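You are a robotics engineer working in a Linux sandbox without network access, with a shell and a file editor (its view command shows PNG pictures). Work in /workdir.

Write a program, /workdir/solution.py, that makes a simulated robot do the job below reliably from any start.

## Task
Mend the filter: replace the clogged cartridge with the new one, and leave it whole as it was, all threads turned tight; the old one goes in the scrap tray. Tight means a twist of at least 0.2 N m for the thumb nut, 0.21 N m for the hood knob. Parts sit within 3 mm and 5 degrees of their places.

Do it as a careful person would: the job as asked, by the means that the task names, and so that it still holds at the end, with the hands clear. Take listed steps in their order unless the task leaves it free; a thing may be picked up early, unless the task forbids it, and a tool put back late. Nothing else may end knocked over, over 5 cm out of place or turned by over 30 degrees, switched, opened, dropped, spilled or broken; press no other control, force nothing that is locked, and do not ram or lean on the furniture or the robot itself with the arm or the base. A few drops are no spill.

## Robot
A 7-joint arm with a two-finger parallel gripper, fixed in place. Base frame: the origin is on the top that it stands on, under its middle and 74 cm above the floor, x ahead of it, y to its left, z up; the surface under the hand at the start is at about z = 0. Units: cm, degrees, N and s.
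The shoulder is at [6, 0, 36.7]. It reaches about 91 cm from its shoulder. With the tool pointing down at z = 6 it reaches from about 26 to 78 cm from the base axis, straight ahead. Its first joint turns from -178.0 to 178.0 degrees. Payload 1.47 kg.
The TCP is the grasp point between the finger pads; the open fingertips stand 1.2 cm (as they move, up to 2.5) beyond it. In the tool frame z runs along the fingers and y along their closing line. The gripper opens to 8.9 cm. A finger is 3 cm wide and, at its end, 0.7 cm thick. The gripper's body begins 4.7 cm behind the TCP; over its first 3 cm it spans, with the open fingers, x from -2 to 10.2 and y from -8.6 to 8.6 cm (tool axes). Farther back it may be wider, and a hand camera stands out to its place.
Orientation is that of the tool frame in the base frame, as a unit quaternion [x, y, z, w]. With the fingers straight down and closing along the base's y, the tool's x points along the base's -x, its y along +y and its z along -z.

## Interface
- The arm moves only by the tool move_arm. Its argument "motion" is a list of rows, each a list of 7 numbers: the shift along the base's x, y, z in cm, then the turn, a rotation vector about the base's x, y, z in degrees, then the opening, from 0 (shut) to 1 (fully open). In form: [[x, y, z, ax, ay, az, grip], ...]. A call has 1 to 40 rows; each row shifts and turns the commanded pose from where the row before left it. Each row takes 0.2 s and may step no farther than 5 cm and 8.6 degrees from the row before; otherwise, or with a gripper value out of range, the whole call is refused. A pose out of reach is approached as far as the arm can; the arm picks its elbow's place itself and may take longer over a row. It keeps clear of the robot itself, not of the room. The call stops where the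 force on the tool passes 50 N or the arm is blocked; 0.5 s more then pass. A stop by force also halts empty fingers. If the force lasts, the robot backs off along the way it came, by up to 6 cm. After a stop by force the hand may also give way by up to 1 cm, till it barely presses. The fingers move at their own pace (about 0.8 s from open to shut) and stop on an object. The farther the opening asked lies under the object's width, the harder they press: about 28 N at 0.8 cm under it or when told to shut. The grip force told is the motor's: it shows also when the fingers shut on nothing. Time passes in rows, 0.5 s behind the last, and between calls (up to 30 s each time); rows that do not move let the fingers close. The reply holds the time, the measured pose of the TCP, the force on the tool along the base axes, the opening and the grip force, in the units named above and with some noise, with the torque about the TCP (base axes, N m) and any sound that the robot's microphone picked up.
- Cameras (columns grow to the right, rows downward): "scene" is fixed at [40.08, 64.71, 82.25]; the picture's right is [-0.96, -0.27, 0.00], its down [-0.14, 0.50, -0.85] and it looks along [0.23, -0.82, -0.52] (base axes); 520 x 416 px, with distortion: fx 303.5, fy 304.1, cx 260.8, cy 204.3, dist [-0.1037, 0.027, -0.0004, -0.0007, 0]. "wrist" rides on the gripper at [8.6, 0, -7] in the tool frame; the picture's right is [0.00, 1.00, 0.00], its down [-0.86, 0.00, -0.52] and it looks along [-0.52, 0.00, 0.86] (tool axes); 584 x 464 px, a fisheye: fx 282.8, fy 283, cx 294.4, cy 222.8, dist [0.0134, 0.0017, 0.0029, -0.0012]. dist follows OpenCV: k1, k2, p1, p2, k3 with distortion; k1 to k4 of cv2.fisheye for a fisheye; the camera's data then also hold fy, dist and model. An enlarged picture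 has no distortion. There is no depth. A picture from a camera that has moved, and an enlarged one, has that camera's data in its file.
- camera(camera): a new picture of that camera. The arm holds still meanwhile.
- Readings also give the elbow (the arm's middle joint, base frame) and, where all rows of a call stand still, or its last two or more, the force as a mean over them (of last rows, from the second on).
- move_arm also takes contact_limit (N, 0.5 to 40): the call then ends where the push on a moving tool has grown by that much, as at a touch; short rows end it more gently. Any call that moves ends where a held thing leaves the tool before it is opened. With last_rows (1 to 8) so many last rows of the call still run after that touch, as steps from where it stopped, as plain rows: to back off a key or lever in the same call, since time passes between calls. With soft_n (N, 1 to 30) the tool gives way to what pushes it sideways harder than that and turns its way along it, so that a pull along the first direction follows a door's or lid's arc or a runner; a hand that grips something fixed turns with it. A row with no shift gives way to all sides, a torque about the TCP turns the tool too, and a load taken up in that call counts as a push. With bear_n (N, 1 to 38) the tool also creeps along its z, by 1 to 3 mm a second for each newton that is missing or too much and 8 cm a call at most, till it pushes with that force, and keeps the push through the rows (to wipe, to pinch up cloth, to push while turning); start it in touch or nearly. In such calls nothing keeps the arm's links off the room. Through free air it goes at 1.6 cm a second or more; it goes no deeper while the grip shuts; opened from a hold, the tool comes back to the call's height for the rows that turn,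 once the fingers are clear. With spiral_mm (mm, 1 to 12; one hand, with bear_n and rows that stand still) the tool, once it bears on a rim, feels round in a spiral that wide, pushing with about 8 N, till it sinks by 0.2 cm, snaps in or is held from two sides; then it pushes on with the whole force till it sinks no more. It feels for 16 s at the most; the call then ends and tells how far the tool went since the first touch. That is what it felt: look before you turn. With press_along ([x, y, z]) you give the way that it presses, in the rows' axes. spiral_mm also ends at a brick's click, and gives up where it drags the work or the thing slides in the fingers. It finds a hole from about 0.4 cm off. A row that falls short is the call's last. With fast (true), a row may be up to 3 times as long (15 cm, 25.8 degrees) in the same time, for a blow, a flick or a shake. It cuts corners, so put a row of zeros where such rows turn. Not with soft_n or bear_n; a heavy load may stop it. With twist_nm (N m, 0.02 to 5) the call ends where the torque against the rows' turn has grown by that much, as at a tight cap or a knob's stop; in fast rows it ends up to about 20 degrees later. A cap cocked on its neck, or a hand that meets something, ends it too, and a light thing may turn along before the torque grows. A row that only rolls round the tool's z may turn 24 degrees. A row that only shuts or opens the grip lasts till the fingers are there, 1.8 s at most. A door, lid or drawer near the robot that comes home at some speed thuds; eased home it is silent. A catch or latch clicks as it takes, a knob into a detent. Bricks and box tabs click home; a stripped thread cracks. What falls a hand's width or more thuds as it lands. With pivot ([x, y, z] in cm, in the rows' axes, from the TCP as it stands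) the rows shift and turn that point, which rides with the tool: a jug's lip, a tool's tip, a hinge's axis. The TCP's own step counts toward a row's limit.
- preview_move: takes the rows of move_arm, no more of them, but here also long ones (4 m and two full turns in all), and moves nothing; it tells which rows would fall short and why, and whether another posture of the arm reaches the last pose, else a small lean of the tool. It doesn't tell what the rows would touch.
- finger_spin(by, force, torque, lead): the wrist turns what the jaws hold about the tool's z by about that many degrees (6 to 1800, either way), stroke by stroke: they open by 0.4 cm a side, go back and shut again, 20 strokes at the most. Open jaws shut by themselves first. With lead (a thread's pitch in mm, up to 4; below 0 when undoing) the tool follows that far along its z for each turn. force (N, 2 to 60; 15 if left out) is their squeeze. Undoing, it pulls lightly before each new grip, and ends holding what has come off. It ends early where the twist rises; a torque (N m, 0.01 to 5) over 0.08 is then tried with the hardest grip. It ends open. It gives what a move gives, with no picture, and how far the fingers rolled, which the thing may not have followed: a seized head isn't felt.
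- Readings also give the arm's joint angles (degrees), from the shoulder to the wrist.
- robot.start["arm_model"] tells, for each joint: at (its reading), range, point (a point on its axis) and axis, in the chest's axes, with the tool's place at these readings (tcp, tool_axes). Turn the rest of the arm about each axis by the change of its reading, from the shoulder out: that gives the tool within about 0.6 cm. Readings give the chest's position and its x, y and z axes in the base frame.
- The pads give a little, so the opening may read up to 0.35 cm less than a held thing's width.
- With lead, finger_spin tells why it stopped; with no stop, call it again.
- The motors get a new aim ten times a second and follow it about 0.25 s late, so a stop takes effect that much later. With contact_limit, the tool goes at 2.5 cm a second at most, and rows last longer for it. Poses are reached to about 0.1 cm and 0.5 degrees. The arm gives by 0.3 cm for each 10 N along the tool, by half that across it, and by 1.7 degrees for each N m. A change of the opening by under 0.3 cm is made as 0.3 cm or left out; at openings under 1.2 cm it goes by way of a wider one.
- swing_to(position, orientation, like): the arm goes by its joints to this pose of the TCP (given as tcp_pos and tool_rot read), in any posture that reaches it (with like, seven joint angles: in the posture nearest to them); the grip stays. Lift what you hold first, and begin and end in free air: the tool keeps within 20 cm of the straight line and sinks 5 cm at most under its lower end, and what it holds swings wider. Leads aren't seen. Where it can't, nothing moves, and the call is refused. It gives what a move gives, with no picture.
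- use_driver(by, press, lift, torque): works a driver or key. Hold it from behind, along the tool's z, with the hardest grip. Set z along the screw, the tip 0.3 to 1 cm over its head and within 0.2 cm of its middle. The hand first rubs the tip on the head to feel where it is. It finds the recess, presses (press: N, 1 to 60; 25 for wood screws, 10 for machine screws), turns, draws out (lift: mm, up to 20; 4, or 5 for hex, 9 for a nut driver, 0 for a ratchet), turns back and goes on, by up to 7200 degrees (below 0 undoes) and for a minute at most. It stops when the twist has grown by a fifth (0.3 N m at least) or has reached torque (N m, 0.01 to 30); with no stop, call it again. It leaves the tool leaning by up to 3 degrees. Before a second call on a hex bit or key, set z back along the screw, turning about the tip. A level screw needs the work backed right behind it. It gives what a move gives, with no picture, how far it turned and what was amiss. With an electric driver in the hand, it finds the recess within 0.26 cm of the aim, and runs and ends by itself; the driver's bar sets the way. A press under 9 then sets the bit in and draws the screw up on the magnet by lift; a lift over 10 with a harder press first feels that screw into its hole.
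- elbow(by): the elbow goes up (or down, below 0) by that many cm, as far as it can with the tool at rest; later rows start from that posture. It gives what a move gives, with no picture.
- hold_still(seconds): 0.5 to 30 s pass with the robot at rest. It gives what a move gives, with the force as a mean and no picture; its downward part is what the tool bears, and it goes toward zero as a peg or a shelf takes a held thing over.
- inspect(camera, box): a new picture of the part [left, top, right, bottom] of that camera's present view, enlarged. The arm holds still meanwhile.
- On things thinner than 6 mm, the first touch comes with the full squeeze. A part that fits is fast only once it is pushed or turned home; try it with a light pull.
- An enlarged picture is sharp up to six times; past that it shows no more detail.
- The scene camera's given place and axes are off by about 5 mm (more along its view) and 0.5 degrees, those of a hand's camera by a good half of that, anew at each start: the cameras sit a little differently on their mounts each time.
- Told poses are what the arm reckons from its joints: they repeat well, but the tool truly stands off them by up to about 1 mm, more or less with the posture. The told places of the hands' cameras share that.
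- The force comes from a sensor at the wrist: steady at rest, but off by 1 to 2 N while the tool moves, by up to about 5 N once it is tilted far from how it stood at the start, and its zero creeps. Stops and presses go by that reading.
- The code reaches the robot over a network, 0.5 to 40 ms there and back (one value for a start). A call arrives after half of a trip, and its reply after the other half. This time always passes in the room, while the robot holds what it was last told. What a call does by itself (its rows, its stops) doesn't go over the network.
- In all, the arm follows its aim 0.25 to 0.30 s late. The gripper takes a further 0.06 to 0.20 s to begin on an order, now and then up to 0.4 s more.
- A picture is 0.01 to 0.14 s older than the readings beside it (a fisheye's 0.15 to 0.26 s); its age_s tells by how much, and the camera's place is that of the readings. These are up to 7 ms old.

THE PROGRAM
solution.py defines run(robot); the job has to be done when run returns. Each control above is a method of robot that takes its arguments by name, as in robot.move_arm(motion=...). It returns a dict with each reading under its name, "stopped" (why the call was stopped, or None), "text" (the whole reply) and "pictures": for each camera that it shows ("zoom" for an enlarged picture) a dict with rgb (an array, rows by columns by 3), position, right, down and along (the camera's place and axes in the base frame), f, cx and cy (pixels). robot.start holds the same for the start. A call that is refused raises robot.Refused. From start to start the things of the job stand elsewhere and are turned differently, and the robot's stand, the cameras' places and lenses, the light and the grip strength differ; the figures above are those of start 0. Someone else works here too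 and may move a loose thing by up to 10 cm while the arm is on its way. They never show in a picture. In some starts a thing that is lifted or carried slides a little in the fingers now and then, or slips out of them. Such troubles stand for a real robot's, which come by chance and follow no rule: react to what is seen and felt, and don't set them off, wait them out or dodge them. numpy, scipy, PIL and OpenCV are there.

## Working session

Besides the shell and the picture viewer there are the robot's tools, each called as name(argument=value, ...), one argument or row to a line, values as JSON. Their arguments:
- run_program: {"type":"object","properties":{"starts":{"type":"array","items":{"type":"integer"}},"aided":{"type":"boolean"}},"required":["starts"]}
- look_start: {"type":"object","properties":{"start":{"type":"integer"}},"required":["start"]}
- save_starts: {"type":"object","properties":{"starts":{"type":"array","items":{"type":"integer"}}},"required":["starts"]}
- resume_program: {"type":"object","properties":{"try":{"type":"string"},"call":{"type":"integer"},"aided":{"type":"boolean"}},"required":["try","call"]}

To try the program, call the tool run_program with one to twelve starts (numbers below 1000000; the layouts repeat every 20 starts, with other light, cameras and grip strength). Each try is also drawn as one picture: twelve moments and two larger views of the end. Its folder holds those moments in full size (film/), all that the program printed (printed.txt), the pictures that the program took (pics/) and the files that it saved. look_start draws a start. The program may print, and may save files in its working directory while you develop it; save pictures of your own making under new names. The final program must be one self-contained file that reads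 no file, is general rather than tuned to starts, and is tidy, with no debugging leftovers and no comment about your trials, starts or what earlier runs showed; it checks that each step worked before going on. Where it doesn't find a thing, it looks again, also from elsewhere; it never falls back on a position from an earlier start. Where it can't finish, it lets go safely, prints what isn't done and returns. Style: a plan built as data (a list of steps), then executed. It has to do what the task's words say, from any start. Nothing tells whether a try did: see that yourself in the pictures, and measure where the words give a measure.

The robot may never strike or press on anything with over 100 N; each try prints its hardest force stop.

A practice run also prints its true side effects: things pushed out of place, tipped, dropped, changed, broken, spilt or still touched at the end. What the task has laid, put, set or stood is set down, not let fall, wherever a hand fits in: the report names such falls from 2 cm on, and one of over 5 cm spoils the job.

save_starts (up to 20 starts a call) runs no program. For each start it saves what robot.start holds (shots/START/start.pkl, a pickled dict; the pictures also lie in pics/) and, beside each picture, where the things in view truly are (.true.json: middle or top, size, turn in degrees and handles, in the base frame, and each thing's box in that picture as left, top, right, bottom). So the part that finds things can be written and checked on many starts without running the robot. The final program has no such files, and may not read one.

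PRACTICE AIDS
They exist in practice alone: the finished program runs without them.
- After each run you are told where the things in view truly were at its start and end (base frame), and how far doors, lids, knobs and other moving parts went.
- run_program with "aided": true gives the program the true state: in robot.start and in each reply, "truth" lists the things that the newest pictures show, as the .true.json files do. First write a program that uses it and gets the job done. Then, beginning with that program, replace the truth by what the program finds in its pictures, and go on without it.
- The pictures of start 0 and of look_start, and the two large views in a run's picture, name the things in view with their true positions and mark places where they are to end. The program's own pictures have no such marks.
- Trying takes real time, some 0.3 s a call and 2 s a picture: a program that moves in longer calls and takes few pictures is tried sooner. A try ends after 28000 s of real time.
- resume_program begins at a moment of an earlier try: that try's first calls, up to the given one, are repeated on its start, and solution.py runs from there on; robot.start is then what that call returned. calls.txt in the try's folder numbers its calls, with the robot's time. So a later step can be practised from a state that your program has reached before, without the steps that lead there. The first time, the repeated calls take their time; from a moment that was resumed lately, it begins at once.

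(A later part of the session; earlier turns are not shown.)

```bash
cd /workdir && sed -n 1,360p src/s7.py
```

```text
# ---------------------------------------------------------------- the job

class Job:
    """The steps of the repair."""

    def __init__(self, robot):
        self.arm = Arm(robot)
        self.bench = None
        self.vent_turn = self.label = self.taken_from = None
        self.early = 0.0

    @property
    def axis(self):
        return self.bench.axis

    @property
    def azimuth(self):
        return bearing(self.axis)

    # ------------------------------------------------ getting to know the place

    def find_filter(self):
        arm = self.arm
        views = [arm.look_from_afar(), arm.first_view]
        for azimuth in (0, -40, 40, -80, 80, None):
            for guess in hood_guesses(views):
                top = self.hood_below(guess)
                if top is not None and self.measure_filter(top):
                    self.bench.note(View(views[0].picture, arm.level))
                    return
            if azimuth is not None:
                arm.rise(SURVEY + 2)
                arm.swing(50 * towards(azimuth) + 40 * UP, azimuth)
                arm.go(rest=2)
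                views = [arm.look_from_afar(), arm.look()]
        raise Trouble("the filter was not found")

    def hood_below(self, guess):
        """The middle of the hood's top, seen from high over a guessed place; or None."""
        arm = self.arm
        arm.rise(SURVEY + 2)
        arm.swing(within_reach(at_height(guess, SURVEY + 2)), bearing(guess))
        arm.go(gap=FULL_OPENING, rest=2)
        ring = vents(arm.zoom(guess, 7.5), guess, reach=4.5)
        return ring[0] if ring and len(ring[1]) >= 7 else None

    def measure_filter(self, top):
        """Feels the knob's height, then measures the hand camera's mount and the filter's axis on the vents."""
        arm, azimuth = self.arm, bearing(top)
        touch = KNOB.seat + KNOB.height + finger_reach(0)
        arm.go(at_height(top, touch + 3), gap=0.0)
        if not arm.move(at_height(top, touch - 2), step=0.2, contact_limit=3):
            return False
        arm.set_level(arm.tcp[2] - touch + 0.03)
        arm.rise(HOOD_TOP + HOVER)
        sightings = []
        for roll, over in ((0, HOVER), (100, HOVER), (50, 4.5), (20, 14), (-50, 4.5), (-100, HOVER)):
            arm.go(heading=azimuth + roll, gap=FULL_OPENING)
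            arm.go(top + over * UP, rest=2)
            view = arm.zoom(top, 4)
            ring = vents(view, top)
            if ring:
                sightings.append((view, ring))
        result = calibrate(sightings, top) if len(sightings) >= 4 else None
        if result:
            arm.mount, axis, self.vent_turn = result
            self.bench = Bench(axis)
        return bool(result)

    def circle(self, middle):
        """Takes the camera round a place, high up, and pauses on three sides of it."""
        arm, azimuth = self.arm, bearing(middle)
        middle = towards(azimuth) * np.clip(apart(middle, BASE), 34, 66)
        arm.rise(SURVEY)
        arm.relax()
        for roll in sorted((-110, 0, 110), reverse=bool(arm.heading > azimuth)):
            place = within_reach(at_height(middle + 5 * towards(azimuth + roll), SURVEY))
            arm.go(place, azimuth + roll, 0.0, FULL_OPENING, rest=2)
            yield

    def overview(self):
        view = self.arm.look()
        self.bench.note(view)
        return view

    def label_view(self):
        return self.arm.zoom(at_height(self.axis, 9), 6)

    def survey(self):
        """Maps the bench, finds the tray and the new cartridge, and notes how the hood's label faces."""
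        wide, close = zip(*[(self.overview(), self.label_view()) for _ in self.circle(self.axis)])
        self.label = label_band(close, at_height(self.axis, HOOD.seat))
        self.find_tray(wide)
        self.search(NEW, self.axis, wide)
        self.bench.unmap_known()

    def surroundings(self, middle):
        """The middles of the areas to look over for something that was last near a place."""
        yield middle
        if apart(self.axis, middle) > 8:
            yield self.axis
        for place in self.axis + 20 * towards(self.azimuth + np.array([90, -90, 0, 180])):
            if self.bench.headroom(place[None])[0] > 8:
                yield place

    def find_tray(self, views):
        tray = tray_outline(views, self.axis)
        for middle in self.surroundings(self.axis):
            tray = tray or tray_outline([self.overview() for _ in self.circle(middle)], middle)
        if not tray:
            raise Trouble("the scrap tray was not found")
        self.bench.tray = tray

    # ------------------------------------------------ finding parts

    def travel(self, to, heading, gap=None):
        """Goes over everything to a place and down to it. Returns whether the way down was free."""
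        arm = self.arm
        if apart(arm.aim, to) > 1.5 or abs(arm.heading - heading) > 5 or arm.pitch:
            way = zip(np.linspace(arm.aim, to, 8), np.linspace(arm.heading, heading, 8))
            narrow = any(self.bench.crowding(at_height(p, TRAVEL), h, FULL_OPENING, None) > 15 for p, h in way)
            z = max(SURVEY if narrow else TRAVEL, to[2])
            arm.rise(z)
            arm.relax()
            arm.go(within_reach(at_height(to, np.clip(arm.aim[2], z, z + 4))), heading, 0.0, gap)
        if to[2] < min(arm.aim[2] - 1, TRAVEL - 2) and arm.move(to, heading, gap=gap, step=0.5, contact_limit=6):
            arm.rise(TRAVEL)
            return False
        arm.go(to, heading, gap=gap, rest=2)
        return True

    def over_filter(self, z, heading=None, gap=None):
        if heading is None:
            heading = self.azimuth + np.clip(self.arm.heading - self.azimuth, -90, 90)
        if not self.travel(at_height(self.axis, z), heading, gap):
            raise Trouble("something is in the way over the filter")

    def hover(self, place, heading, opening):
        """Brings the hand to a place, or as near above it as there is room."""
        place = within_reach(place)
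        while place[2] < SURVEY and self.bench.crowding(place, heading, opening, None) > 8:
            place = within_reach(place + 2 * UP)
        self.travel(place, heading, opening)
        self.arm.go(rest=1)

    def close_view(self, part, middle, heading, lowest=0.0):
        """An enlarged view of a place from above it."""
        place = middle + (part.height / 2 + HOVER) * UP
        place += max(lowest - place[2], 0) * (UP + 0.3 * towards(heading))
        self.hover(place, heading, min(part.width + 2, FULL_OPENING))
        return self.arm.zoom(middle, 1.3 * part.size + 2.2)

    def seen_standing(self, part, guess):
        """The part's pose, if it is seen standing near a place with the hand turned as it would grip there."""
        pose = Pose.standing(part, at_height(guess, self.bench.floor(guess)))
        heading = self.bench.best_heading(pose.foot + part.hold * UP, part.width + 1.6, part, self.arm.heading)
        view = self.close_view(part, pose.middle, heading)
        if part is HOOD:
            found = fit_vents(pose, view, LEVEL, reach=2.0)
            return found and found[0]
        pose, share, _ = fit_shifted(pose, view, LEVEL, 1.5)
        if part.drums[1:] and fit_shifted(pose.flipped, view, LEVEL, 1.0)[1] > share:
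            return None
        return pose if share > 0.7 and has_colour(view, pose, self.bench.tone) else None

    def seen_anyhow(self, part, guess, lowest=0.0):
        """The part's pose, if views from two sides show it near a guessed middle, whichever way up."""
        arm, bench, before = self.arm, self.bench, None
        sure = 0.45 if part is HOOD else 0.58
        for attempt in range(3):
            views = []
            for anew in (attempt, True):
                heading = bench.viewing_heading(guess, part, arm.heading, [arm.heading] if anew else [])
                views.append(self.close_view(part, guess, heading, lowest))
            pose, match = recognise(part, guess, views, bench.floor(guess))
            if match < sure - 0.22 or not any(has_colour(view, pose, bench.tone) for view in views):
                return None
            needed = sure - (0.14 if before and pose.same_as(before) else 0.03 * attempt)
            if match > needed and bench.supports(pose) and np.linalg.norm(pose.middle - guess) < 2:
                return self.right_way_round(pose)
            before = pose
            if pose.middle[2] > 0 and np.linalg.norm(pose.middle - guess) < 3 + part.size:
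                guess = pose.middle
        return None

    def right_way_round(self, pose):
        """Tells the ends of a plain drum apart: the hood's top has the vents, and a cartridge's ends are alike."""
        if pose.part.drums[1:]:
            return pose
        pose = pose.flipped if pose.axis[2] < 0 else pose
        if pose.part is not HOOD:
            return pose
        for end in (pose, pose.flipped):
            if lean(end.axis) > 120:
                return end
            place = at_height(end.top + 6 * end.axis, end.middle[2] + end.sag + HOVER)
            roll = np.clip(wrap(bearing(end.axis) - bearing(place)), -150, 150)
            self.hover(place, self.arm.heading if end.upright else bearing(place) + roll, FULL_OPENING)
            found = fit_vents(end, self.arm.zoom(end.top, 4.5), np.eye(3))
            if found:
                return found[0] if end.upright else end
        return pose

    def seen_on_rod(self, part):
        """The part's pose if it is centred on the rod, at whatever height."""
        self.over_filter(max(part.seat + part.height + HOVER, ROD_TOP + 4), gap=FULL_OPENING)
        pose = self.bench.halfway_on(part)
        view = self.arm.zoom(pose.top, part.radius + 2.4)
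        pose, share, _ = fit_shifted(pose, view, UP[None], pose.foot[2] - part.seat + 0.3)
        if part is HOOD:
            found = fit_vents(pose, view, UP[None], LEVEL)
            return found and found[0]
        pose, share, _ = snap(pose, [Edges(view)], np.eye(3))
        return pose if share > 0.62 and has_colour(view, pose, self.bench.tone) and self.bench.on_rod(pose) else None

    def search(self, part, near, views=None):
        """Looks for a loose part, first round a place and then farther off, and notes where it is."""
        bench, tried = self.bench, []
        bench.loose.pop(part, None)
        for middle in self.surroundings(near):
            views = views or [self.overview() for _ in self.circle(middle)]
            for guess in colour_spots(views, part, middle, lambda points: bench.plausible(part, points, tried)):
                pose = self.seen_anyhow(part, guess, TRAVEL)
                if pose:
                    bench.loose[part] = pose
                    return pose
                tried.append(guess)
            views = None
        raise Trouble(f"the {part.name} was not found")

    def locate(self, part):
        """Looks at a loose part where it was last seen, and searches if it is gone."""
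        bench = self.bench
        for _ in range(2):
            last = bench.loose[part]
            stood = last.upright and abs(last.foot[2] - bench.floor(last.foot)) < 0.4
            pose = stood and self.seen_standing(part, last.middle) or self.seen_anyhow(part, last.middle)
            bench.loose[part] = pose or self.search(part, last.middle)
            if pose:
                break
        return bench.loose[part]

    def recover(self, part):
        """Finds a part that has slipped out of the fingers."""
        arm, bench = self.arm, self.bench
        print(f"The {part.name} slipped out of the fingers; looking for it.")
        last = arm.tcp
        arm.wait(2)
        arm.rise(TRAVEL)
        if part in bench.stack:
            bench.stack.remove(part)
        pose = apart(last, self.axis) < 3 and self.seen_on_rod(part) or self.search(part, last)
        if bench.on_rod(pose):
            bench.loose.pop(part, None)
            bench.stack.append(part)

    # ------------------------------------------------ taking hold

    def reach_for(self, part, grasp, hard=False):
        """Lowers the open fingers round a part and shuts them. Returns whether they hold it."""
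        arm = self.arm
        above = at_height(grasp.tcp, TRAVEL if grasp.pitch else min(arm.aim[2], TRAVEL))
        if not self.travel(within_reach(above) if grasp.pitch else above, grasp.heading, grasp.opening):
            return False
        if grasp.pitch:
            arm.go(pitch=grasp.pitch)
            arm.go(above, rest=2)
        arm.move(grasp.tcp, step=0.5, contact_limit=5)
        down = arm.tcp[2] < grasp.tcp[2] + 0.35
        if down and (arm.clasp(grasp.width) if grasp.purpose == "move" else arm.grip(grasp.width, hard)):
            arm.load, self.taken_from = part, grasp
            return True
        arm.release(grasp.opening)
        arm.rise(above[2])
        return False

    def grip_on_rod(self, part, heading, hard=False):
        """Takes hold of the top part of the filter. Returns the height of its foot."""
        for _ in range(3):
            self.over_filter(max(part.seat + part.height + HOVER, ROD_TOP + 4), heading, FULL_OPENING)
            centred = self.seen_on_rod(part)
            pose = centred or self.seen_anyhow(part, self.bench.halfway_on(part).middle, TRAVEL)
            if centred or pose and self.bench.on_rod(pose):
                foot = part.seat if pose.foot[2] < part.seat + 0.25 else pose.foot[2]
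                tcp = at_height(self.axis if centred else pose.middle, foot + part.hold)
                if self.reach_for(part, Grasp(tcp, heading, part.width), hard):
                    return foot
            heading -= 25 * np.sign(heading - self.azimuth + 1e-6)
        raise Trouble(f"the {part.name} could not be gripped on the filter")

    def wind_back(self, part, heading, hard=False):
        """Lets go of a part on its thread, turns the hand back and grips again."""
        arm = self.arm
        arm.release(part.width + 1.0)
        arm.go(heading=heading)
        arm.load = part if arm.grip(part.width, hard) else None
        if not arm.load:
            raise Slipped

    def comes_free(self, part):
        """Whether a light pull lifts the held part off its thread. If not, the hand goes back."""
        arm, tcp = self.arm, self.arm.aim
        arm.grip(part.width)
        if not arm.move(tcp + 0.7 * UP, step=0.12, contact_limit=5):
            return True
        arm.move(tcp)
        return False

    def unscrew(self, part):
        """Undoes a part by half turns, until it comes free."""
        arm = self.arm
        foot = self.grip_on_rod(part, self.azimuth - 90, hard=True)
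        for stroke in range(26):
            foot = min(foot + part.pitch / 2, ROD_TOP)
            arm.move(at_height(self.axis, foot + part.hold), self.azimuth + 90)
            if foot > part.seat + 0.42 and self.comes_free(part):
                return
            self.wind_back(part, self.azimuth - 90, hard=stroke % 14 == 0)
        raise Trouble(f"the {part.name} does not come off")

    def fetch(self, part, heading):
        """Ends with the part upright in the fingers and lifted clear, wherever it was."""
        arm, bench = self.arm, self.bench
        if part in bench.stack:
            if part.pitch:
                self.unscrew(part)
            else:
                self.grip_on_rod(part, heading)
            if arm.move(at_height(self.axis, part.carry), step=0.5, contact_limit=15):
                raise Trouble(f"the {part.name} is stuck on the rod")
            bench.stack.remove(part)
            return
        failed = []
        for _ in range(12):
            pose = self.locate(part)
            grasp = next((grasp for grasp in bench.ranked_grasps(pose, arm.heading, failed)
                          if not grasp.pitch or arm.reaches(grasp.tcp, grasp.heading, grasp.pitch)), None)
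            if grasp is None:
                break
            if not self.reach_for(part, grasp):
                failed.append(grasp)
                continue
            del bench.loose[part]
            arm.rise(part.carry)
            if grasp.purpose == "use":
                return
            self.turn_over(pose, grasp)
        raise Trouble(f"the {part.name} could not be picked up upright")

    def turn_over(self, pose, grasp):
        """Puts a fallen part that is now held on a free place, turned as far toward upright as the grasp allows."""
        arm, bench, part = self.arm, self.bench, pose.part
        pitch = min(grasp.pitch + grasp.turn, 70)
        nod = tool_turn(0, pitch) * tool_turn(grasp.heading, grasp.pitch).inv()
        held = pose.moved(-grasp.tcp).moved(0, nod.as_rotvec(), BASE)
        lowest = hand_sag(pitch, grasp.width) + 0.1
        height = max(held.sag - held.middle[2], lowest)
        blocked = [self.axis]
        for view in self.lookouts():
            places = [(tcp, heading) for tcp, heading in bench.tilted_places(held, view, height, pitch, grasp.opening)
```

```bash
cd /workdir && sed -n 361,700p src/s7.py
```

```text
                      if apart(blocked, tcp).min() > 8]
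            tcp, heading = next((place for place in places[:20] if arm.reaches(*place, pitch)), (None, None))
            if tcp is None:
                continue
            arm.go(at_height(tcp, arm.aim[2]), heading)
            arm.relax(15)
            arm.go(at_height(tcp, TRAVEL), pitch=pitch, rest=2)
            arm.move(at_height(tcp, max(height - 0.8, lowest)), step=0.4, contact_limit=3)
            if arm.tcp[2] < height + 1.2:
                self.let_settle(part, grasp)
                return
            blocked.append(tcp)
        raise Trouble(f"there is no room to turn the {part.name} over")

    def let_settle(self, part, grasp):
        """Lets a part come to rest between the fingers. The disc is drawn off its edge, to tip onto its foot."""
        arm = self.arm
        if grasp.turn > 150:
            arm.release_moving(grasp.opening + 1, -6 * towards(arm.heading))
        else:
            arm.release(grasp.width + 0.5)
            arm.wait(1.5)
            arm.release(grasp.opening + 1)
        self.bench.loose[part] = Pose.standing(part, at_height(arm.tcp + arm.tool.apply(1.5 * UP), 0))
        arm.rise(TRAVEL)
        arm.go(pitch=0.0)

    # ------------------------------------------------ putting down

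    def set_down(self, part, foot, heading):
        """Lowers the held part till it rests, and lets go. Returns False if something was in the way.

        A touch that twice comes early by the same amount shows that the part has slid down in the fingers."""
        arm = self.arm
        tcp, high = foot + part.hold * UP, arm.aim[2]
        arm.go(at_height(tcp, high), heading)
        rests = arm.move(tcp + 1.5 * UP, step=0.5, contact_limit=6) or arm.move(tcp - UP, step=0.3, contact_limit=3)
        before, self.early = self.early, arm.tcp[2] - tcp[2]
        slid = self.early < part.overlap + 0.2 and abs(self.early - before) < 0.5
        if not rests or self.early > 1.15 and not slid:
            arm.go(at_height(tcp, high), rest=2)
            return False
        arm.release(part.width + 1.6)
        self.bench.loose[part] = Pose.standing(part, foot)
        arm.go(foot + (part.height + HOVER) * UP)
        return True

    def lookouts(self):
        """Views of the bench from over the filter, one after the other as they are needed."""
        for roll in (0, -80, 80):
            self.over_filter(SURVEY - 2, self.azimuth + np.clip(self.arm.heading - self.azimuth + roll, -90, 90))
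            yield self.overview()

    def choose_parking(self, part):
        for view in self.lookouts():
            choice = self.bench.parking(part, view, self.azimuth + (60 if part.pitch else 0))
            if choice:
                return choice
        raise Trouble(f"there is no free place for the {part.name}")

    def park(self, part, choice):
        for _ in range(4):
            if self.set_down(part, *choice):
                return
            choice = self.choose_parking(part)
        raise Trouble(f"the {part.name} could not be set down")

    def take_off(self, part):
        """Takes the top part off the filter and stands it on the bench."""
        bench = self.bench
        for _ in range(6):
            try:
                choice = self.choose_parking(part)
                self.fetch(part, self.azimuth + np.clip(choice[1] - self.azimuth, -90, 90))
                self.park(part, choice)
                self.locate(part)
            except Slipped:
                self.recover(part)
            pose = bench.loose.get(part)
            if pose and pose.upright and pose.foot[2] < 0.3 and apart(pose.middle, self.axis) > 8.5:
                return
        raise Trouble(f"the {part.name} could not be set aside")

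    def tray_spot(self):
        """The place in the tray nearest its middle that the arm reaches with ease."""
        spots = level_grid(self.bench.tray[0], 5, 0.25).reshape(-1, 3)
        spots = spots[self.bench.tray_margin(spots) > OLD.radius + 1.3]
        radius = apart(spots, BASE)
        strain = np.maximum(REACH[0] + 1.5 - radius, 0) + np.maximum(radius - REACH[1] + 1.5, 0)
        return at_height(spots[np.argmin(10 * strain + apart(spots, self.bench.tray[0]))], TRAY_FLOOR)

    def scrap(self, part):
        """Takes the top part off the filter and stands it in the scrap tray."""
        arm, bench = self.arm, self.bench
        for _ in range(6):
            try:
                if not arm.load:
                    self.over_filter(SURVEY - 2, gap=FULL_OPENING)
                    self.find_tray([self.overview()])
                    self.fetch(part, arm.heading)
                spot = self.tray_spot()
                heading = bench.best_heading(spot + part.hold * UP, part.width + 1.6, part, arm.heading)
                arm.go(at_height(spot, arm.aim[2]), heading, rest=2)
                view = arm.look()
                bench.tray = tray_outline([view], spot) or bench.tray
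                if bench.tray_margin(spot) < part.radius + 0.8 or not self.set_down(part, spot, heading):
                    continue
                self.locate(part)
                arm.go(within_reach(at_height(arm.aim, TRAVEL + 4)), rest=2)
                self.find_tray([self.overview()])
                if bench.in_tray(part):
                    return
            except Slipped:
                self.recover(part)
            except Trouble:
                if arm.load or not bench.in_tray(part):
                    raise
                return
        raise Trouble(f"the {part.name} is not in the scrap tray")

    # ------------------------------------------------ putting on

    def in_hand(self, part):
        """Where the held part's foot is from the TCP, and by how much its top leans toward the camera."""
        arm = self.arm
        ahead, side, down = arm.tool.as_matrix().T
        pose = Pose(part, arm.tcp + down * (part.hold - part.height / 2), -down)
        view = arm.zoom(pose.top - pose.axis * min(part.height / 2, 2), part.radius + 1.6)
        arm.go()
        slid, share, _ = fit_shifted(pose.moved((part.overlap / 2 - 0.2) * down), view, down[None],
                                     part.overlap / 2 + 0.3)
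        if part is HOOD:
            guesses = [slid] + [pose.moved(drop * down) for drop in np.arange(0, part.overlap, 0.7)]
            fits = (fit_vents(guess, view, np.eye(3), [side]) for guess in guesses)
            pose = next((found[0] for found in fits if found), pose)
            if lean(pose.axis) < 2.2:
                pose = Pose.standing(part, at_height(arm.tcp, pose.foot[2]))
        elif share > 0.4:
            free, better, _ = fit_shifted(slid, view, np.array([ahead, down]), 0.8, [side])
            pose = free if better > share + 0.35 and better > 0.6 else slid
        tilt = np.degrees(np.arcsin(pose.axis @ ahead))
        return arm.tool.inv().apply(pose.foot - arm.tcp), tilt if abs(tilt) > 1.5 else 0.0

    def lower_onto_rod(self, part, heading):
        """Brings the held part over the rod and lowers it till it rests. Returns how far the TCP is from its foot."""
        arm = self.arm
        arm.go(at_height(self.axis, part.carry), heading, rest=2)
        foot, tilt = self.in_hand(part)
        offset = -tool_turn(heading, tilt).apply(foot)
        arm.go(at_height(self.axis, OVER_ROD) + offset, pitch=tilt)
        step = 0.18 if part.pitch else 0.5
        if not arm.move(at_height(self.axis, part.seat - 0.8) + offset, step=step, contact_limit=6):
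            raise Trouble(f"the {part.name} met nothing on its way down")
        return offset

    def work_down(self, part, offset, depth):
        """Presses a part that has caught on an edge, feeling for the way in, till its foot is at a depth."""
        arm = self.arm
        for spiral in (None, 3, 5, 5):
            if arm.tcp[2] - offset[2] < depth:
                return True
            arm.grip(part.width, hard=True)
            arm.bear(8, spiral)
            arm.move(at_height(arm.aim, part.seat - 0.8 + offset[2]), step=0.4, contact_limit=3)
        return arm.tcp[2] - offset[2] < depth

    def start_thread(self, part):
        """Gives the held part its first half turn. Returns whether the thread has caught it."""
        arm = self.arm
        arm.move(arm.aim - part.pitch / 2 * UP, self.azimuth - 90, twist_nm=0.12)
        return not self.comes_free(part)

    def take_back(self, part):
        """Lifts a part that did not go on. One with a thread is set down, to be gripped afresh in its middle."""
        arm = self.arm
        arm.grip(part.width)
        arm.go(at_height(arm.aim, part.carry), step=1.0)
        if part.pitch:
            self.park(part, self.choose_parking(part))

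    def put_on(self, part):
        """Puts a loose part on the filter and sees that it is down on its seat, or on the start of its thread."""
        arm, bench = self.arm, self.bench
        depth = part.seat + (1.0 if part.pitch else 0.3)
        for attempt in range(7):
            try:
                if not arm.load:
                    self.fetch(part, self.azimuth + 45 * (-1) ** attempt)
                heading = self.azimuth + (90 if part.pitch else np.clip(arm.heading - self.azimuth, -90, 90))
                offset = self.lower_onto_rod(part, heading)
                down = self.work_down(part, offset, depth) and (not part.pitch or self.start_thread(part))
                if not down and (part.pitch or arm.tcp[2] - offset[2] > ROD_TOP - 1.5):
                    self.take_back(part)
                    continue
                bench.stack.append(part)
                if part.pitch and not self.screw_on(part):
                    continue
                arm.release(part.width + 1.6)
            except Slipped:
                self.recover(part)
            if part in bench.stack:
                pose = self.seen_on_rod(part)
                if pose and pose.foot[2] < part.seat + 0.3:
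                    return
                if not pose:
                    self.recover(part)
        raise Trouble(f"the {part.name} does not go down to its seat")

    def screw_on(self, part):
        """Runs a part down its thread by half turns. Returns whether it got to where the twist rises."""
        arm = self.arm
        z = arm.aim[2]
        for stroke in range(20):
            self.wind_back(part, self.azimuth + 90)
            z = max(z - part.pitch / 2, part.seat + part.hold - 0.05)
            if arm.move(at_height(self.axis, z), self.azimuth - 90, twist_nm=0.12) and stroke >= 6:
                return True
        arm.release(part.width + 1.6)
        return False

    def tighten(self, part):
        """Turns a part on in small steps, till the wrist has felt well over the twist asked for three times."""
        arm, felt = self.arm, [0.0] * 3
        for enough in (1.4, 1.3, 1.15):
            zero = arm.twist
            self.grip_on_rod(part, self.azimuth + 80, hard=True)
            while arm.heading > self.azimuth - 80 and sorted(felt)[-3] < 1.4 * part.tight:
                arm.move(heading=arm.heading - 3)
                felt.append(arm.twist - zero)
            arm.release(part.width + 1.6)
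            arm.rise(TRAVEL)
            if sorted(felt)[-3] >= enough * part.tight:
                return
        raise Trouble(f"the {part.name} took only {sorted(felt)[-3]:.2f} N m")

    def hood_error(self, error=None):
        """How far the seated hood is turned from where it was; the label tells that where it is not yet known."""
        arm = self.arm
        if error is None:
            label = label_band([self.label_view() for _ in self.circle(self.axis)], at_height(self.axis, HOOD.seat))
        self.over_filter(HOOD_TOP + HOVER, gap=FULL_OPENING)
        view = arm.zoom(at_height(self.axis, HOOD_TOP), 4)
        found = fit_vents(Pose.standing(HOOD, at_height(self.axis, HOOD.seat)), view, np.eye(3))
        if not found:
            raise Trouble("the hood's vents are not to be seen")
        turn = found[1] - self.vent_turn
        return label_turn(self.label, label, turn) if error is None else error + wrap(turn - error, 30)

    def align_hood(self, error=None):
        """Turns the hood so that its label faces as it did."""
        arm, error = self.arm, self.hood_error(error)
        for attempt in range(6):
            if abs(error) < 2:
                return
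            turn = -np.clip(error, -150, 150)
            self.grip_on_rod(HOOD, self.azimuth - turn / 2 + 4 * attempt)
            arm.move(heading=arm.heading + turn, twist_nm=0.4)
            arm.release(FULL_OPENING)
            error = self.hood_error(error + turn)
        print(f"The hood is left turned by {error:.0f} degrees.")

    def check_hood(self):
        """Slackens the knob and starts over if tightening it has dragged the hood round."""
        for _ in range(4):
            error = self.hood_error()
            if abs(error) < 3.5:
                return
            self.grip_on_rod(KNOB, self.azimuth - 40, hard=True)
            self.arm.move(heading=self.azimuth + 40)
            self.arm.release(FULL_OPENING)
            self.align_hood(error)
            self.tighten(KNOB)
        raise Trouble("the knob keeps dragging the hood round")

    # ------------------------------------------------ ending

    def withdraw(self):
        """Sets down whatever is still held and takes the hand clear."""
        arm = self.arm
        if arm.load:
            grasp = self.taken_from
            if apart(arm.aim, grasp.tcp) > 1:
                arm.rise(max(TRAVEL, arm.load.carry))
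                arm.go(at_height(grasp.tcp, arm.aim[2]), grasp.heading, grasp.pitch)
            arm.move(at_height(arm.aim, grasp.tcp[2]), step=0.4, contact_limit=4)
        arm.release(arm.reading["opening"] + 1.6)
        arm.rise(SURVEY)


PLAN = [
    ("find the filter", Job.find_filter),
    ("find the scrap tray and the new cartridge", Job.survey),
    ("take off the hood knob", Job.take_off, KNOB),
    ("take off the hood", Job.take_off, HOOD),
    ("take off the thumb nut", Job.take_off, NUT),
    ("take off the clamp disc", Job.take_off, DISC),
    ("put the clogged cartridge in the scrap tray", Job.scrap, OLD),
    ("put on the new cartridge", Job.put_on, NEW),
    ("put on the clamp disc", Job.put_on, DISC),
    ("screw on the thumb nut", Job.put_on, NUT),
    ("tighten the thumb nut", Job.tighten, NUT),
    ("put on the hood", Job.put_on, HOOD),
    ("turn the hood as it was", Job.align_hood),
    ("screw on the hood knob", Job.put_on, KNOB),
    ("tighten the hood knob", Job.tighten, KNOB),
    ("see that the hood has stayed in place", Job.check_hood),
]


def run(robot):
    job = Job(robot)
    for number, (name, step, *arguments) in enumerate(PLAN):
        try:
            step(job, *arguments)
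        except Exception as reason:
            left = "; ".join(entry[0] for entry in PLAN[number:])
            print(f"Stopped: {reason}. Not done: {left}.")
            break
        print("Done:", name)
    try:
        job.withdraw()
    except (Trouble, Slipped, robot.Refused) as reason:
        print(f"The hand could not be taken clear: {reason}.")
```

```bash
cd /workdir && ls runs | tail -5; for d in runs/060*; do echo == $d; grep -v '^\s*>' $d/printed.txt | grep -n -i -E 'slipped|Done|Stopped|fall|forced' | head -30; done; cat dev/rodfall2.py; awk 'length>120' src/s*.py | wc -l
```

```text
059_start203
059_start204
060_start205
060_start206
060_start207
== runs/060_start205
1:The clogged cartridge slipped out of the fingers; looking for it.
2:The new cartridge slipped out of the fingers; looking for it.
3:The new cartridge slipped out of the fingers; looking for it.
== runs/060_start206
1:The clogged cartridge slipped out of the fingers; looking for it.
2:The new cartridge slipped out of the fingers; looking for it.
3:The new cartridge slipped out of the fingers; looking for it.
4:The filter hood slipped out of the fingers; looking for it.
== runs/060_start207
1:The clogged cartridge slipped out of the fingers; looking for it.
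2:The clogged cartridge slipped out of the fingers; looking for it.
3:The new cartridge slipped out of the fingers; looking for it.
4:The new cartridge slipped out of the fingers; looking for it.

# ======== dev: parts are let fall back on the rod, off-centre
import random as _rnd
_rng=_rnd.Random(); _fell=set()
_grip=Job.grip_on_rod
def _g(self,part,heading,hard=False):
    foot=_grip(self,part,heading,hard); arm=self.arm
    if part in (OLD,) and part not in _fell and NEW not in self.bench.stack:
        _fell.add(part)
        d,up={OLD:(0.6,1.05),HOOD:(_rng.uniform(0.2,0.6),1.5),DISC:(0.1,2.0)}[part]
        v=d*towards(_rng.uniform(0,360)); dbg('FALL',part.name,np.round(v,2))
        arm.move(arm.aim+up*UP,step=0.5); arm.move(arm.aim+v,step=0.2,contact_limit=5); arm.release(part.width+1.2)
        raise Slipped
    return foot
Job.grip_on_rod=_g
_low=Job.lower_onto_rod
def _l(self,part,heading):
    arm=self.arm
    if part is NEW and part not in _fell:
        _fell.add(part); v=0.6*towards(_rng.uniform(0,360)); dbg('FALL',part.name,np.round(v,2))
        arm.go(at_height(self.axis,part.carry),heading,rest=2); arm.move(at_height(self.axis,part.hold+4.05),step=0.5,contact_limit=5)
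        arm.move(arm.aim+v,step=0.2,contact_limit=5); arm.release(part.width+1.2); raise Slipped
    return _low(self,part,heading)
Job.lower_onto_rod=_l
0
```

```bash
cd /workdir && ls runs/060_start205; cat dev/tail.py | head -60; cat dev/hid.py
```

```text
calls.txt
dbg.txt
film
film.png
pics
printed.txt
rec.pkl
solution.py
zooms.pkl

# ======== dev tail
import pickle as _pk, builtins as _b, traceback as _tb, time as _t
np.set_printoptions(suppress=True)
_f=open('dbg.txt','w'); _REC=[]
def dbg(*a): _b.print(*a,file=_f,flush=True)
def print(*a):
    dbg('##',*a)
    if not str(a[0]).startswith('Done'): _b.print(*a)
def _pack(r):
    r=dict(r)
    if r.get('pictures'): r['pictures']={k:{**p,'rgb':cv2.imencode('.png',p['rgb'])[1]} for k,p in r['pictures'].items()}
    return r
def _fmt(x):
    if isinstance(x,Pose): return '%s@%s lean %.0f/%.0f'%(x.part.name[-6:],np.round(x.foot,2),lean(x.axis),bearing(x.axis))
    if isinstance(x,Grasp): return 'grasp %s h%.0f w%.1f p%.0f turn%.0f'%(np.round(x.tcp,1),x.heading,x.width,x.pitch,x.turn)
    if isinstance(x,Part): return x.name
    if isinstance(x,np.ndarray): return str(np.round(x,2)) if x.size<8 else 'arr'
    if isinstance(x,(float,np.floating)): return '%.2f'%x
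    if isinstance(x,(tuple,list)): return '('+', '.join(map(_fmt,x))+')'
    if isinstance(x,(View,Edges,Job,Arm,Bench)) or callable(x): return '.'
    return str(x)[:60]
_depth=[0]
def _trace(fn):
    def g(*a,**k):
        dbg('  '*_depth[0]+'>',fn.__name__,*[_fmt(x) for x in a if _fmt(x)!='.']); _depth[0]+=1
        try: r=fn(*a,**k)
        finally: _depth[0]-=1
        if r is not None: dbg('  '*_depth[0]+'<',fn.__name__,_fmt(r))
        return r
    g.__name__=fn.__name__
    return g
def _brief(fn):
    def g(*a,**k):
        r=fn(*a,**k); dbg('  '*_depth[0]+'=',fn.__name__,_fmt(r)); return r
    return g
for _n in 'fit_shifted recognise fit_vents calibrate colour_spots tray_outline has_colour label_turn hood_guesses'.split(): globals()[_n]=_brief(globals()[_n])
Bench.parking=_brief(Bench.parking)
for _n,_v in list(vars(Job).items()):
    if callable(_v) and _n not in ('__init__','circle','overview','label_view','surroundings','lookouts','travel','over_filter','wind_back'): setattr(Job,_n,_trace(_v))
class _Rob:
    def __init__(s,r): s._r=r; s.start=r.start; s.Refused=r.Refused; _REC.append(('start',{},_pack(r.start))); s.n=0
    def __getattr__(s,name):
        fn=getattr(s._r,name)
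        def call(**k):
            s.n+=1
            try: r=fn(**k)
            except s.Refused as e: _REC.append((name,k,str(e))); dbg('REFUSED',name,e); raise
            _REC.append((name,k,_pack(r)))
            if name in ('move_arm','swing_to'):
                x=Rotation.from_quat(r['tool_rot']).apply([1,0,0])
                heard=[l for l in r['text'].split('\n') if 'heard' in l or 'short' in l]
                dbg('  '*_depth[0]+'.',s.n,'t%.0f'%r['clock'],r['tcp_pos'],'h%.0f p%.1f'%(bearing(x),90-lean(x)),'F',r['wrist_force'],'Tz',r['wrist_torque'][2],'o',r['opening'],r['finger_force'],*[f'{a}={b}' for a,b in k.items() if a not in('motion','position','orientation','like')],(r['stopped'] or '')[:50],*[h[:80] for h in heard])
            elif name=='preview_move': dbg('  '*_depth[0]+'.',s.n,name,r['text'][:90])
            elif name!='hold_still': dbg('  '*_depth[0]+'.',s.n,name)
            if r.get('truth') and r.get('pictures'):
                for t in r['truth']:
                    if 'tilt' in t and t['name']!='leaflet':
                        key=(t['centre'],t['tilt'])
                        if _T.get(t['name'])!=key: dbg('  '*_depth[0]+'   TRUTH',t['name'],t['centre'],'yaw',t['yaw'],'tilt',t['tilt'])
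import sys,re,glob,numpy as np,collections
n=0
for d in sorted(sum([glob.glob(f'/workdir/runs/{a}_start*') for a in sys.argv[1:]],[])):
    L=[l.strip() for l in open(d+'/dbg.txt')]; T={}
    if not any('stayed in place' in l and 'Done' in l for l in L): print(d[-12:],'NOT FINISHED'); continue
    for l in L:
        m=re.match(r'TRUTH (.*?) \[(.*?)\].*tilt (\S+)',l)
        if m: T[m[1]]=(np.array(eval(m[2])),float(m[3]))
    ax=T['hood knob'][0][:2]; bad=[]
    for k,z in (('new cartridge',5.75),('clamp disc',9.2),('thumb nut',10.6)):
        p,t=T[k]
        if np.linalg.norm(p[:2]-ax)>0.21 or abs(p[2]-z)>0.11 or min(t,180-t if 'cart' in k else 999)>1: bad.append((k,p,t))
    c=collections.Counter(m[1] for l in L for m in [re.match(r'> (\w+)',l)] if m)
    base=dict(search=1,seen_anyhow=1,reach_for=12,lower_onto_rod=5,set_down=5,screw_on=2,find_tray=3,hood_error=2,choose_parking=4,recover=0,turn_over=0)
    extra={k:c[k]-v for k,v in base.items() if c[k]!=v}
    n+=1
    if bad or extra: print(d[-12:],bad or '',*[f'{k}{v:+d}' for k,v in extra.items()])
print(n,'finished')
```

```bash
cd /workdir && n=$(grep -n 'The new cartridge slipped' runs/060_start205/dbg.txt | sed -n 1p | cut -d: -f1); m=$(grep -n 'The new cartridge slipped' runs/060_start205/dbg.txt | sed -n 2p | cut -d: -f1); sed -n "$((n-8)),$((m+40))p" runs/060_start205/dbg.txt | cut -c1-170
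```

```text
  < reach_for True
  . 385 t610 [60.24, -17.04, 21.04] h4 p-0.0 F [0.0, 0.2, -0.6] Tz -0.02 o 3.91 17.6 
FALL new cartridge [0.54 0.26 0.  ]
. 386 t612 [45.91, -12.05, 21.1] h4 p-0.2 F [0.1, 0.2, -0.3] Tz -0.02 o 3.91 18.1 
. 387 t617 [45.95, -12.06, 10.08] h4 p-0.1 F [0.0, 0.2, -0.3] Tz -0.02 o 3.91 18.3 contact_limit=5 
. 388 t618 [46.48, -11.78, 10.04] h4 p-0.2 F [-1.6, -0.8, -0.2] Tz -0.01 o 3.91 18.6 contact_limit=5 
. 389 t619 [46.52, -11.76, 10.06] h4 p-0.2 F [-0.1, 0.0, 0.0] Tz 0.0 o 5.15 0.0 
> recover new cartridge
## The new cartridge slipped out of the fingers; looking for it.
  . 391 t623 [46.43, -11.76, 21.05] h4 p0.1 F [0.1, 0.0, -0.6] Tz -0.02 o 5.15 0.0 
  > seen_on_rod new cartridge
    . 392 t625 [45.94, -12.03, 16.8] h4 p0.0 F [0.1, 0.3, 0.0] Tz -0.02 o 8.83 0.1 contact_limit=6 
    . 393 t627 [45.97, -12.03, 16.84] h4 p0.1 F [0.2, 0.3, 0.1] Tz -0.02 o 8.83 0.0 
    . 394 t628 [45.98, -12.03, 16.94] h4 p0.1 F [-0.1, 0.3, -0.1] Tz -0.02 o 8.83 0.0 
    . 395 inspect
       TRUTH new cartridge [46.4, -11.8, 6.7] yaw 105.0 tilt 0
    = fit_shifted (tridge@[ 45.95 -12.01   2.92] lean 0/0, 0.38, 153)
  > search new cartridge [ 46.52 -11.76  10.05]
    . 396 t630 [45.93, -11.98, 32.04] h4 p0.1 F [-0.1, 0.2, -0.4] Tz -0.01 o 8.83 0.1 
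    . 397 t633 [46.07, -6.72, 32.07] h96 p-0.1 F [0.2, 0.2, -0.1] Tz -0.02 o 8.83 0.0 
    . 398 t634 [46.02, -6.83, 31.97] h96 p-0.1 F [0.1, 0.4, 0.0] Tz -0.01 o 8.83 0.2 
    . 399 camera
    . 400 t638 [51.31, -13.01, 31.97] h-14 p-0.0 F [0.0, 0.4, 0.0] Tz -0.02 o 8.83 0.1 
    . 401 t640 [51.36, -12.91, 32.09] h-14 p-0.0 F [0.2, 0.2, 0.0] Tz -0.02 o 8.83 0.1 
    . 402 t641 [51.39, -13.03, 31.99] h-14 p-0.0 F [0.1, 0.3, 0.1] Tz -0.01 o 8.83 0.0 
    . 403 camera
    . 404 t645 [43.68, -16.0, 31.99] h-124 p-0.1 F [0.0, 0.4, -0.2] Tz -0.01 o 8.83 0.0 
    . 405 t646 [43.74, -15.9, 31.99] h-124 p-0.1 F [0.0, 0.3, -0.1] Tz -0.02 o 8.83 0.0 
    . 406 camera
    = colour_spots ([48.02 -9.26  2.  ], [ 47.52 -14.76   2.  ], [ 43.52 -10.26   2.  ])
    > seen_anyhow new cartridge [48.02 -9.26  2.  ] 21.00
      > close_view new cartridge [48.02 -9.26  2.  ] 49.09 21.00
        > hover [49.84 -7.16 21.  ] 49.09 6.00
          . 407 t652 [49.91, -6.99, 24.96] h49 p-0.2 F [0.0, 0.2, 0.0] Tz -0.02 o 5.95 0.1 
          . 408 t653 [49.9, -7.04, 20.99] h49 p-0.2 F [-0.1, 0.3, 0.1] Tz -0.02 o 5.95 0.0 
          . 409 t655 [49.84, -7.12, 20.97] h49 p-0.2 F [-0.2, 0.3, 0.1] Tz -0.01 o 5.95 0.0 
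          . 410 t656 [49.84, -7.12, 20.97] h49 p-0.2 F [-0.2, 0.3, 0.0] Tz -0.01 o 5.95 0.0 
        . 411 inspect
      < close_view .
      > close_view new cartridge [48.02 -9.26  2.  ] 119.09 21.00
        > hover [46.67 -6.83 21.  ] 119.09 6.00
          . 412 t658 [46.67, -6.82, 20.96] h119 p0.0 F [0.1, 0.0, -0.1] Tz -0.01 o 5.95 0.0 
          . 413 t659 [46.67, -6.83, 20.96] h119 p0.1 F [0.1, 0.0, -0.1] Tz -0.01 o 5.95 0.1 
          . 414 t660 [46.67, -6.83, 20.96] h119 p0.1 F [0.2, 0.0, 0.0] Tz -0.02 o 5.95 0.0 
        . 415 inspect
      < close_view .
      = recognise (tridge@[ 47.23 -11.47   8.32] lean 105/86, 0.19)
    > seen_anyhow new cartridge [ 47.52 -14.76   2.  ] 21.00
      > close_view new cartridge [ 47.52 -14.76   2.  ] -57.26 21.00
        > hover [ 49.02 -17.09  21.  ] -57.26 6.00
          . 416 t671 [49.01, -17.18, 20.94] h-57 p-0.2 F [0.0, 0.3, 0.0] Tz -0.02 o 5.95 0.0 
          . 417 t672 [49.0, -17.18, 20.92] h-57 p-0.2 F [0.0, 0.2, 0.0] Tz 0.0 o 5.95 0.1 
          . 418 t674 [49.06, -17.1, 21.02] h-57 p-0.2 F [0.0, 0.2, -0.1] Tz -0.02 o 5.95 0.1 
          . 419 t674 [49.05, -17.1, 21.01] h-57 p-0.2 F [0.0, 0.1, -0.1] Tz -0.02 o 5.95 0.1 
        . 420 inspect
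      < close_view .
      > close_view new cartridge [ 47.52 -14.76   2.  ] -127.26 21.00
        > hover [ 45.84 -16.97  21.  ] -127.26 6.00
          . 421 t677 [45.85, -17.0, 21.04] h-127 p-0.2 F [0.1, 0.1, -0.1] Tz -0.02 o 5.95 0.0 
          . 422 t678 [45.85, -16.99, 21.04] h-127 p-0.2 F [0.3, 0.0, 0.0] Tz -0.01 o 5.95 0.0 
          . 423 t679 [45.85, -16.99, 21.03] h-127 p-0.2 F [0.3, 0.0, 0.0] Tz -0.01 o 5.95 0.0 
        . 424 inspect
      < close_view .
      = recognise (tridge@[ 46.08 -13.73   5.91] lean 153/49, 0.27)
    > seen_anyhow new cartridge [ 43.52 -10.26   2.  ] 21.00
      > close_view new cartridge [ 43.52 -10.26   2.  ] 116.73 21.00
        > hover [42.27 -7.78 21.  ] 116.73 6.00
          . 425 t692 [42.07, -7.71, 21.03] h116 p-0.0 F [0.2, 0.0, -0.1] Tz -0.01 o 5.95 0.0 
          . 426 t693 [42.08, -7.73, 21.03] h116 p0.0 F [0.2, 0.0, 0.0] Tz -0.01 o 5.95 0.0 
          . 427 t694 [42.32, -7.74, 21.03] h116 p0.0 F [0.1, 0.2, -0.1] Tz -0.02 o 5.95 0.1 
          . 428 t695 [42.32, -7.73, 21.03] h116 p0.0 F [0.1, 0.2, -0.1] Tz -0.03 o 5.95 0.0 
          . 429 t696 [42.26, -7.84, 21.01] h116 p0.0 F [0.1, 0.2, -0.1] Tz -0.01 o 5.95 0.1 
        . 430 inspect
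      < close_view .
      > close_view new cartridge [ 43.52 -10.26   2.  ] -163.27 21.00
        > hover [ 40.86 -11.06  21.  ] -163.27 6.00
          . 431 t704 [40.88, -10.91, 21.0] h-163 p0.0 F [0.1, 0.2, -0.1] Tz -0.01 o 5.95 0.1 
          . 432 t705 [40.88, -10.91, 21.0] h-163 p0.0 F [0.1, 0.2, -0.1] Tz -0.02 o 5.95 0.1 
          . 433 t706 [40.9, -11.05, 21.0] h-163 p0.0 F [0.0, 0.1, 0.1] Tz -0.03 o 5.95 0.0 
          . 434 t707 [40.89, -11.04, 21.0] h-163 p0.0 F [0.0, 0.0, 0.1] Tz -0.02 o 5.95 0.0 
        . 435 inspect
      < close_view .
      = recognise (tridge@[46.83 -9.65  2.18] lean 91/-112, 0.19)
    . 436 t716 [40.8, -11.11, 32.01] h-163 p0.0 F [-0.1, 0.2, -0.4] Tz -0.03 o 5.95 0.0 
    . 437 t718 [49.96, 2.47, 31.99] h-102 p0.1 F [-0.1, 0.0, -0.1] Tz -0.02 o 8.83 0.0 
    . 438 camera
    . 439 t722 [56.02, 8.0, 31.98] h8 p-0.2 F [0.0, 0.2, -0.3] Tz -0.03 o 8.83 0.0 
    . 440 t724 [55.89, 8.09, 32.08] h8 p-0.2 F [0.0, 0.1, -0.1] Tz -0.01 o 8.83 0.1 
    . 441 t725 [55.99, 8.02, 31.97] h8 p-0.2 F [0.0, 0.3, -0.1] Tz -0.01 o 8.83 0.0 
    . 442 camera
    . 443 t729 [48.74, 11.7, 31.98] h118 p-0.1 F [0.1, 0.0, -0.1] Tz -0.01 o 8.83 0.1 
    . 444 t730 [48.65, 11.74, 31.97] h118 p-0.1 F [0.2, 0.0, -0.2] Tz -0.02 o 8.83 0.1 
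    . 445 camera
    = colour_spots ([ 46.51 -11.66   4.  ], [43.51  1.34  3.  ], [ 45.01 -15.66   4.  ])
    > seen_anyhow new cartridge [ 46.51 -11.66   4.  ] 21.00
      > close_view new cartridge [ 46.51 -11.66   4.  ] 35.92 21.00
        > hover [ 48.27 -10.39  21.  ] 35.92 6.00
          . 446 t734 [48.25, -10.44, 24.92] h36 p-0.1 F [0.2, 0.2, 0.0] Tz -0.02 o 5.95 0.2 
          . 447 t736 [48.27, -10.36, 20.97] h36 p-0.1 F [0.1, 0.3, 0.0] Tz -0.02 o 5.95 0.0 
          . 448 t736 [48.28, -10.36, 20.99] h36 p-0.1 F [0.2, 0.3, 0.1] Tz -0.03 o 5.95 0.1 
        . 449 inspect
      < close_view .
      > close_view new cartridge [ 46.51 -11.66   4.  ] -34.08 21.00
        > hover [ 48.31 -12.88  21.  ] -34.08 6.00
          . 450 t739 [48.28, -12.94, 20.98] h-34 p-0.1 F [0.0, 0.3, -0.5] Tz -0.02 o 5.95 0.1 
          . 451 t740 [48.27, -12.93, 20.98] h-34 p-0.1 F [0.0, 0.3, -0.4] Tz -0.02 o 5.95 0.1 
          . 452 t741 [48.3, -12.84, 20.95] h-34 p-0.1 F [0.0, 0.1, -0.3] Tz -0.02 o 5.95 0.0 
          . 453 t742 [48.3, -12.84, 20.95] h-34 p-0.1 F [0.1, 0.1, -0.3] Tz -0.02 o 5.95 0.0 
          . 454 t743 [48.4, -12.9, 21.06] h-34 p-0.1 F [0.0, 0.3, -0.3] Tz -0.02 o 5.95 0.1 
          . 455 t744 [48.25, -12.91, 21.05] h-34 p-0.1 F [0.0, 0.3, -0.3] Tz -0.02 o 5.95 0.1 
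        . 456 inspect
      < close_view .
      = recognise (tridge@[ 46.33 -11.75   3.8 ] lean 1/-5, 0.78)
      = has_colour True
      > close_view new cartridge [ 46.36 -11.75   6.55] 35.77 21.00
        > hover [ 47.5  -10.93  21.  ] 35.77 6.00
          . 457 t753 [47.41, -10.9, 21.02] h36 p-0.1 F [-0.1, 0.0, -0.1] Tz -0.02 o 5.95 0.1 
          . 458 t754 [47.41, -10.87, 21.01] h36 p-0.1 F [0.2, -0.1, 0.0] Tz -0.03 o 5.95 0.0 
          . 459 t755 [47.53, -10.95, 21.01] h36 p-0.1 F [0.1, 0.1, -0.1] Tz -0.02 o 5.95 0.1 
          . 460 t756 [47.53, -10.95, 21.01] h36 p-0.1 F [0.0, 0.0, -0.1] Tz -0.01 o 5.95 0.0 
        . 461 inspect
      < close_view .
      > close_view new cartridge [ 46.36 -11.75   6.55] -34.23 21.00
        > hover [ 47.52 -12.55  21.  ] -34.23 6.00
          . 462 t759 [47.58, -12.55, 21.06] h-35 p-0.1 F [0.1, 0.4, -0.1] Tz -0.01 o 5.95 0.2 
          . 463 t760 [47.57, -12.54, 21.06] h-34 p-0.1 F [0.1, 0.5, 0.0] Tz -0.02 o 5.95 0.1 
          . 464 t761 [47.51, -12.64, 20.94] h-34 p-0.1 F [0.1, 0.4, -0.1] Tz -0.02 o 5.95 0.1 
          . 465 t762 [47.47, -12.48, 21.06] h-34 p-0.1 F [-0.1, 0.0, 0.1] Tz -0.01 o 5.95 0.2 
          . 466 t763 [47.47, -12.48, 21.05] h-34 p-0.1 F [0.0, 0.1, 0.0] Tz -0.02 o 5.95 0.0 
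          . 467 t764 [47.55, -12.56, 20.94] h-34 p-0.1 F [-0.1, 0.3, -0.1] Tz -0.02 o 5.95 0.1 
        . 468 inspect
      < close_view .
      = recognise (tridge@[ 46.35 -11.76   3.83] lean 1/-1, 0.73)
      = has_colour True
      > right_way_round tridge@[ 46.35 -11.76   3.83] lean 1/-1
      < right_way_round tridge@[ 46.35 -11.76   3.83] lean 1/-1
    < seen_anyhow tridge@[ 46.35 -11.76   3.83] lean 1/-1
  < search tridge@[ 46.35 -11.76   3.83] lean 1/-1
> seen_on_rod new cartridge
  . 469 t773 [45.92, -12.08, 20.96] h-34 p-0.1 F [0.2, 0.3, -0.2] Tz -0.03 o 8.83 0.1 
  . 470 t775 [45.92, -12.06, 16.81] h-34 p-0.1 F [0.2, 0.2, 0.0] Tz -0.02 o 8.83 0.0 contact_limit=6 
  . 471 t776 [45.93, -12.07, 16.84] h-34 p-0.1 F [0.2, 0.3, 0.0] Tz -0.03 o 8.83 0.1 
  . 472 t777 [46.0, -11.98, 16.93] h-34 p-0.1 F [0.1, 0.2, -0.1] Tz -0.03 o 8.83 0.0 
  . 473 inspect
  = fit_shifted (tridge@[ 45.95 -12.01   3.3 ] lean 0/0, 0.26, 153)
> recover new cartridge
## The new cartridge slipped out of the fingers; looking for it.
  . 475 t781 [45.95, -11.99, 21.0] h-34 p-0.1 F [0.0, 0.3, -0.3] Tz -0.02 o 8.83 0.0 
  > seen_on_rod new cartridge
    . 476 t784 [45.97, -11.96, 16.88] h-34 p-0.1 F [0.2, 0.2, 0.0] Tz -0.03 o 8.83 0.0 contact_limit=6 
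    . 477 t785 [45.96, -11.96, 16.87] h-34 p-0.1 F [0.1, 0.3, 0.0] Tz -0.02 o 8.83 0.2 
    . 478 t786 [45.96, -11.96, 16.88] h-34 p-0.1 F [0.2, 0.3, 0.0] Tz -0.02 o 8.83 0.0 
    . 479 inspect
    = fit_shifted (tridge@[ 45.95 -12.01   3.33] lean 0/0, 0.29, 153)
  > search new cartridge [ 46.   -11.98  16.92]
    . 480 t788 [45.97, -12.01, 32.09] h-34 p-0.1 F [0.1, 0.3, -0.4] Tz -0.02 o 8.83 0.1 
    . 481 t791 [43.19, -16.14, 32.02] h-125 p-0.1 F [0.2, 0.3, -0.2] Tz -0.01 o 8.83 0.1 
    . 482 camera
    . 483 t795 [50.91, -13.32, 32.01] h-15 p0.0 F [0.1, 0.3, -0.3] Tz -0.03 o 8.83 0.0 
    . 484 t796 [50.85, -13.18, 32.02] h-15 p0.0 F [0.3, 0.1, -0.3] Tz -0.02 o 8.83 0.1 
    . 485 camera
    . 486 t800 [45.54, -6.95, 31.96] h95 p-0.0 F [0.3, 0.2, -0.2] Tz -0.01 o 8.83 0.0 
    . 487 t801 [45.55, -6.96, 32.06] h95 p-0.0 F [0.1, 0.1, -0.3] Tz -0.03 o 8.83 0.1 
    . 488 camera
    = colour_spots ([48.   -9.48  2.  ], [ 47.5  -14.98   2.  ], [43.   -2.98  4.  ])
    > seen_anyhow new cartridge [48.   -9.48  2.  ] 21.00
      > close_view new cartridge [48.   -9.48  2.  ] 48.83 21.00
        > hover [49.83 -7.39 21.  ] 48.83 6.00
          . 489 t804 [49.83, -7.28, 25.02] h49 p-0.2 F [0.0, 0.2, 0.0] Tz -0.02 o 5.95 0.1 
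          . 490 t806 [49.82, -7.32, 21.02] h49 p-0.2 F [0.1, 0.3, 0.0] Tz -0.01 o 5.95 0.1 
          . 491 t807 [49.89, -7.39, 21.0] h49 p-0.2 F [0.1, 0.3, -0.1] Tz -0.01 o 5.95 0.0 
          . 492 t808 [49.88, -7.39, 21.0] h49 p-0.2 F [0.2, 0.3, -0.2] Tz -0.01 o 5.95 0.1 
        . 493 inspect
      < close_view .
      > close_view new cartridge [48.   -9.48  2.  ] -21.17 21.00
        > hover [ 50.59 -10.48  21.  ] -21.17 6.00
          . 494 t810 [50.58, -10.5, 20.99] h-22 p-0.1 F [0.0, 0.2, -0.2] Tz -0.02 o 5.95 0.0 
          . 495 t812 [50.58, -10.51, 21.0] h-21 p0.0 F [-0.1, 0.2, -0.2] Tz -0.02 o 5.95 0.0 
          . 496 t812 [50.58, -10.51, 21.0] h-21 p0.0 F [0.0, 0.1, -0.2] Tz -0.03 o 5.95 0.0 
        . 497 inspect
      < close_view .
      = recognise (tridge@[ 45.63 -10.34   1.36] lean 26/-29, 0.34)
    > seen_anyhow new cartridge [ 47.5  -14.98   2.  ] 21.00
      > close_view new cartridge [ 47.5  -14.98   2.  ] -57.50 21.00
        > hover [ 48.99 -17.32  21.  ] -57.50 6.00
          . 498 t820 [49.0, -17.34, 21.01] h-58 p-0.2 F [0.1, 0.3, -0.3] Tz -0.02 o 5.95 0.0 
          . 499 t821 [49.0, -17.3, 21.02] h-58 p0.0 F [0.2, 0.6, -0.1] Tz -0.02 o 5.95 0.0 
```

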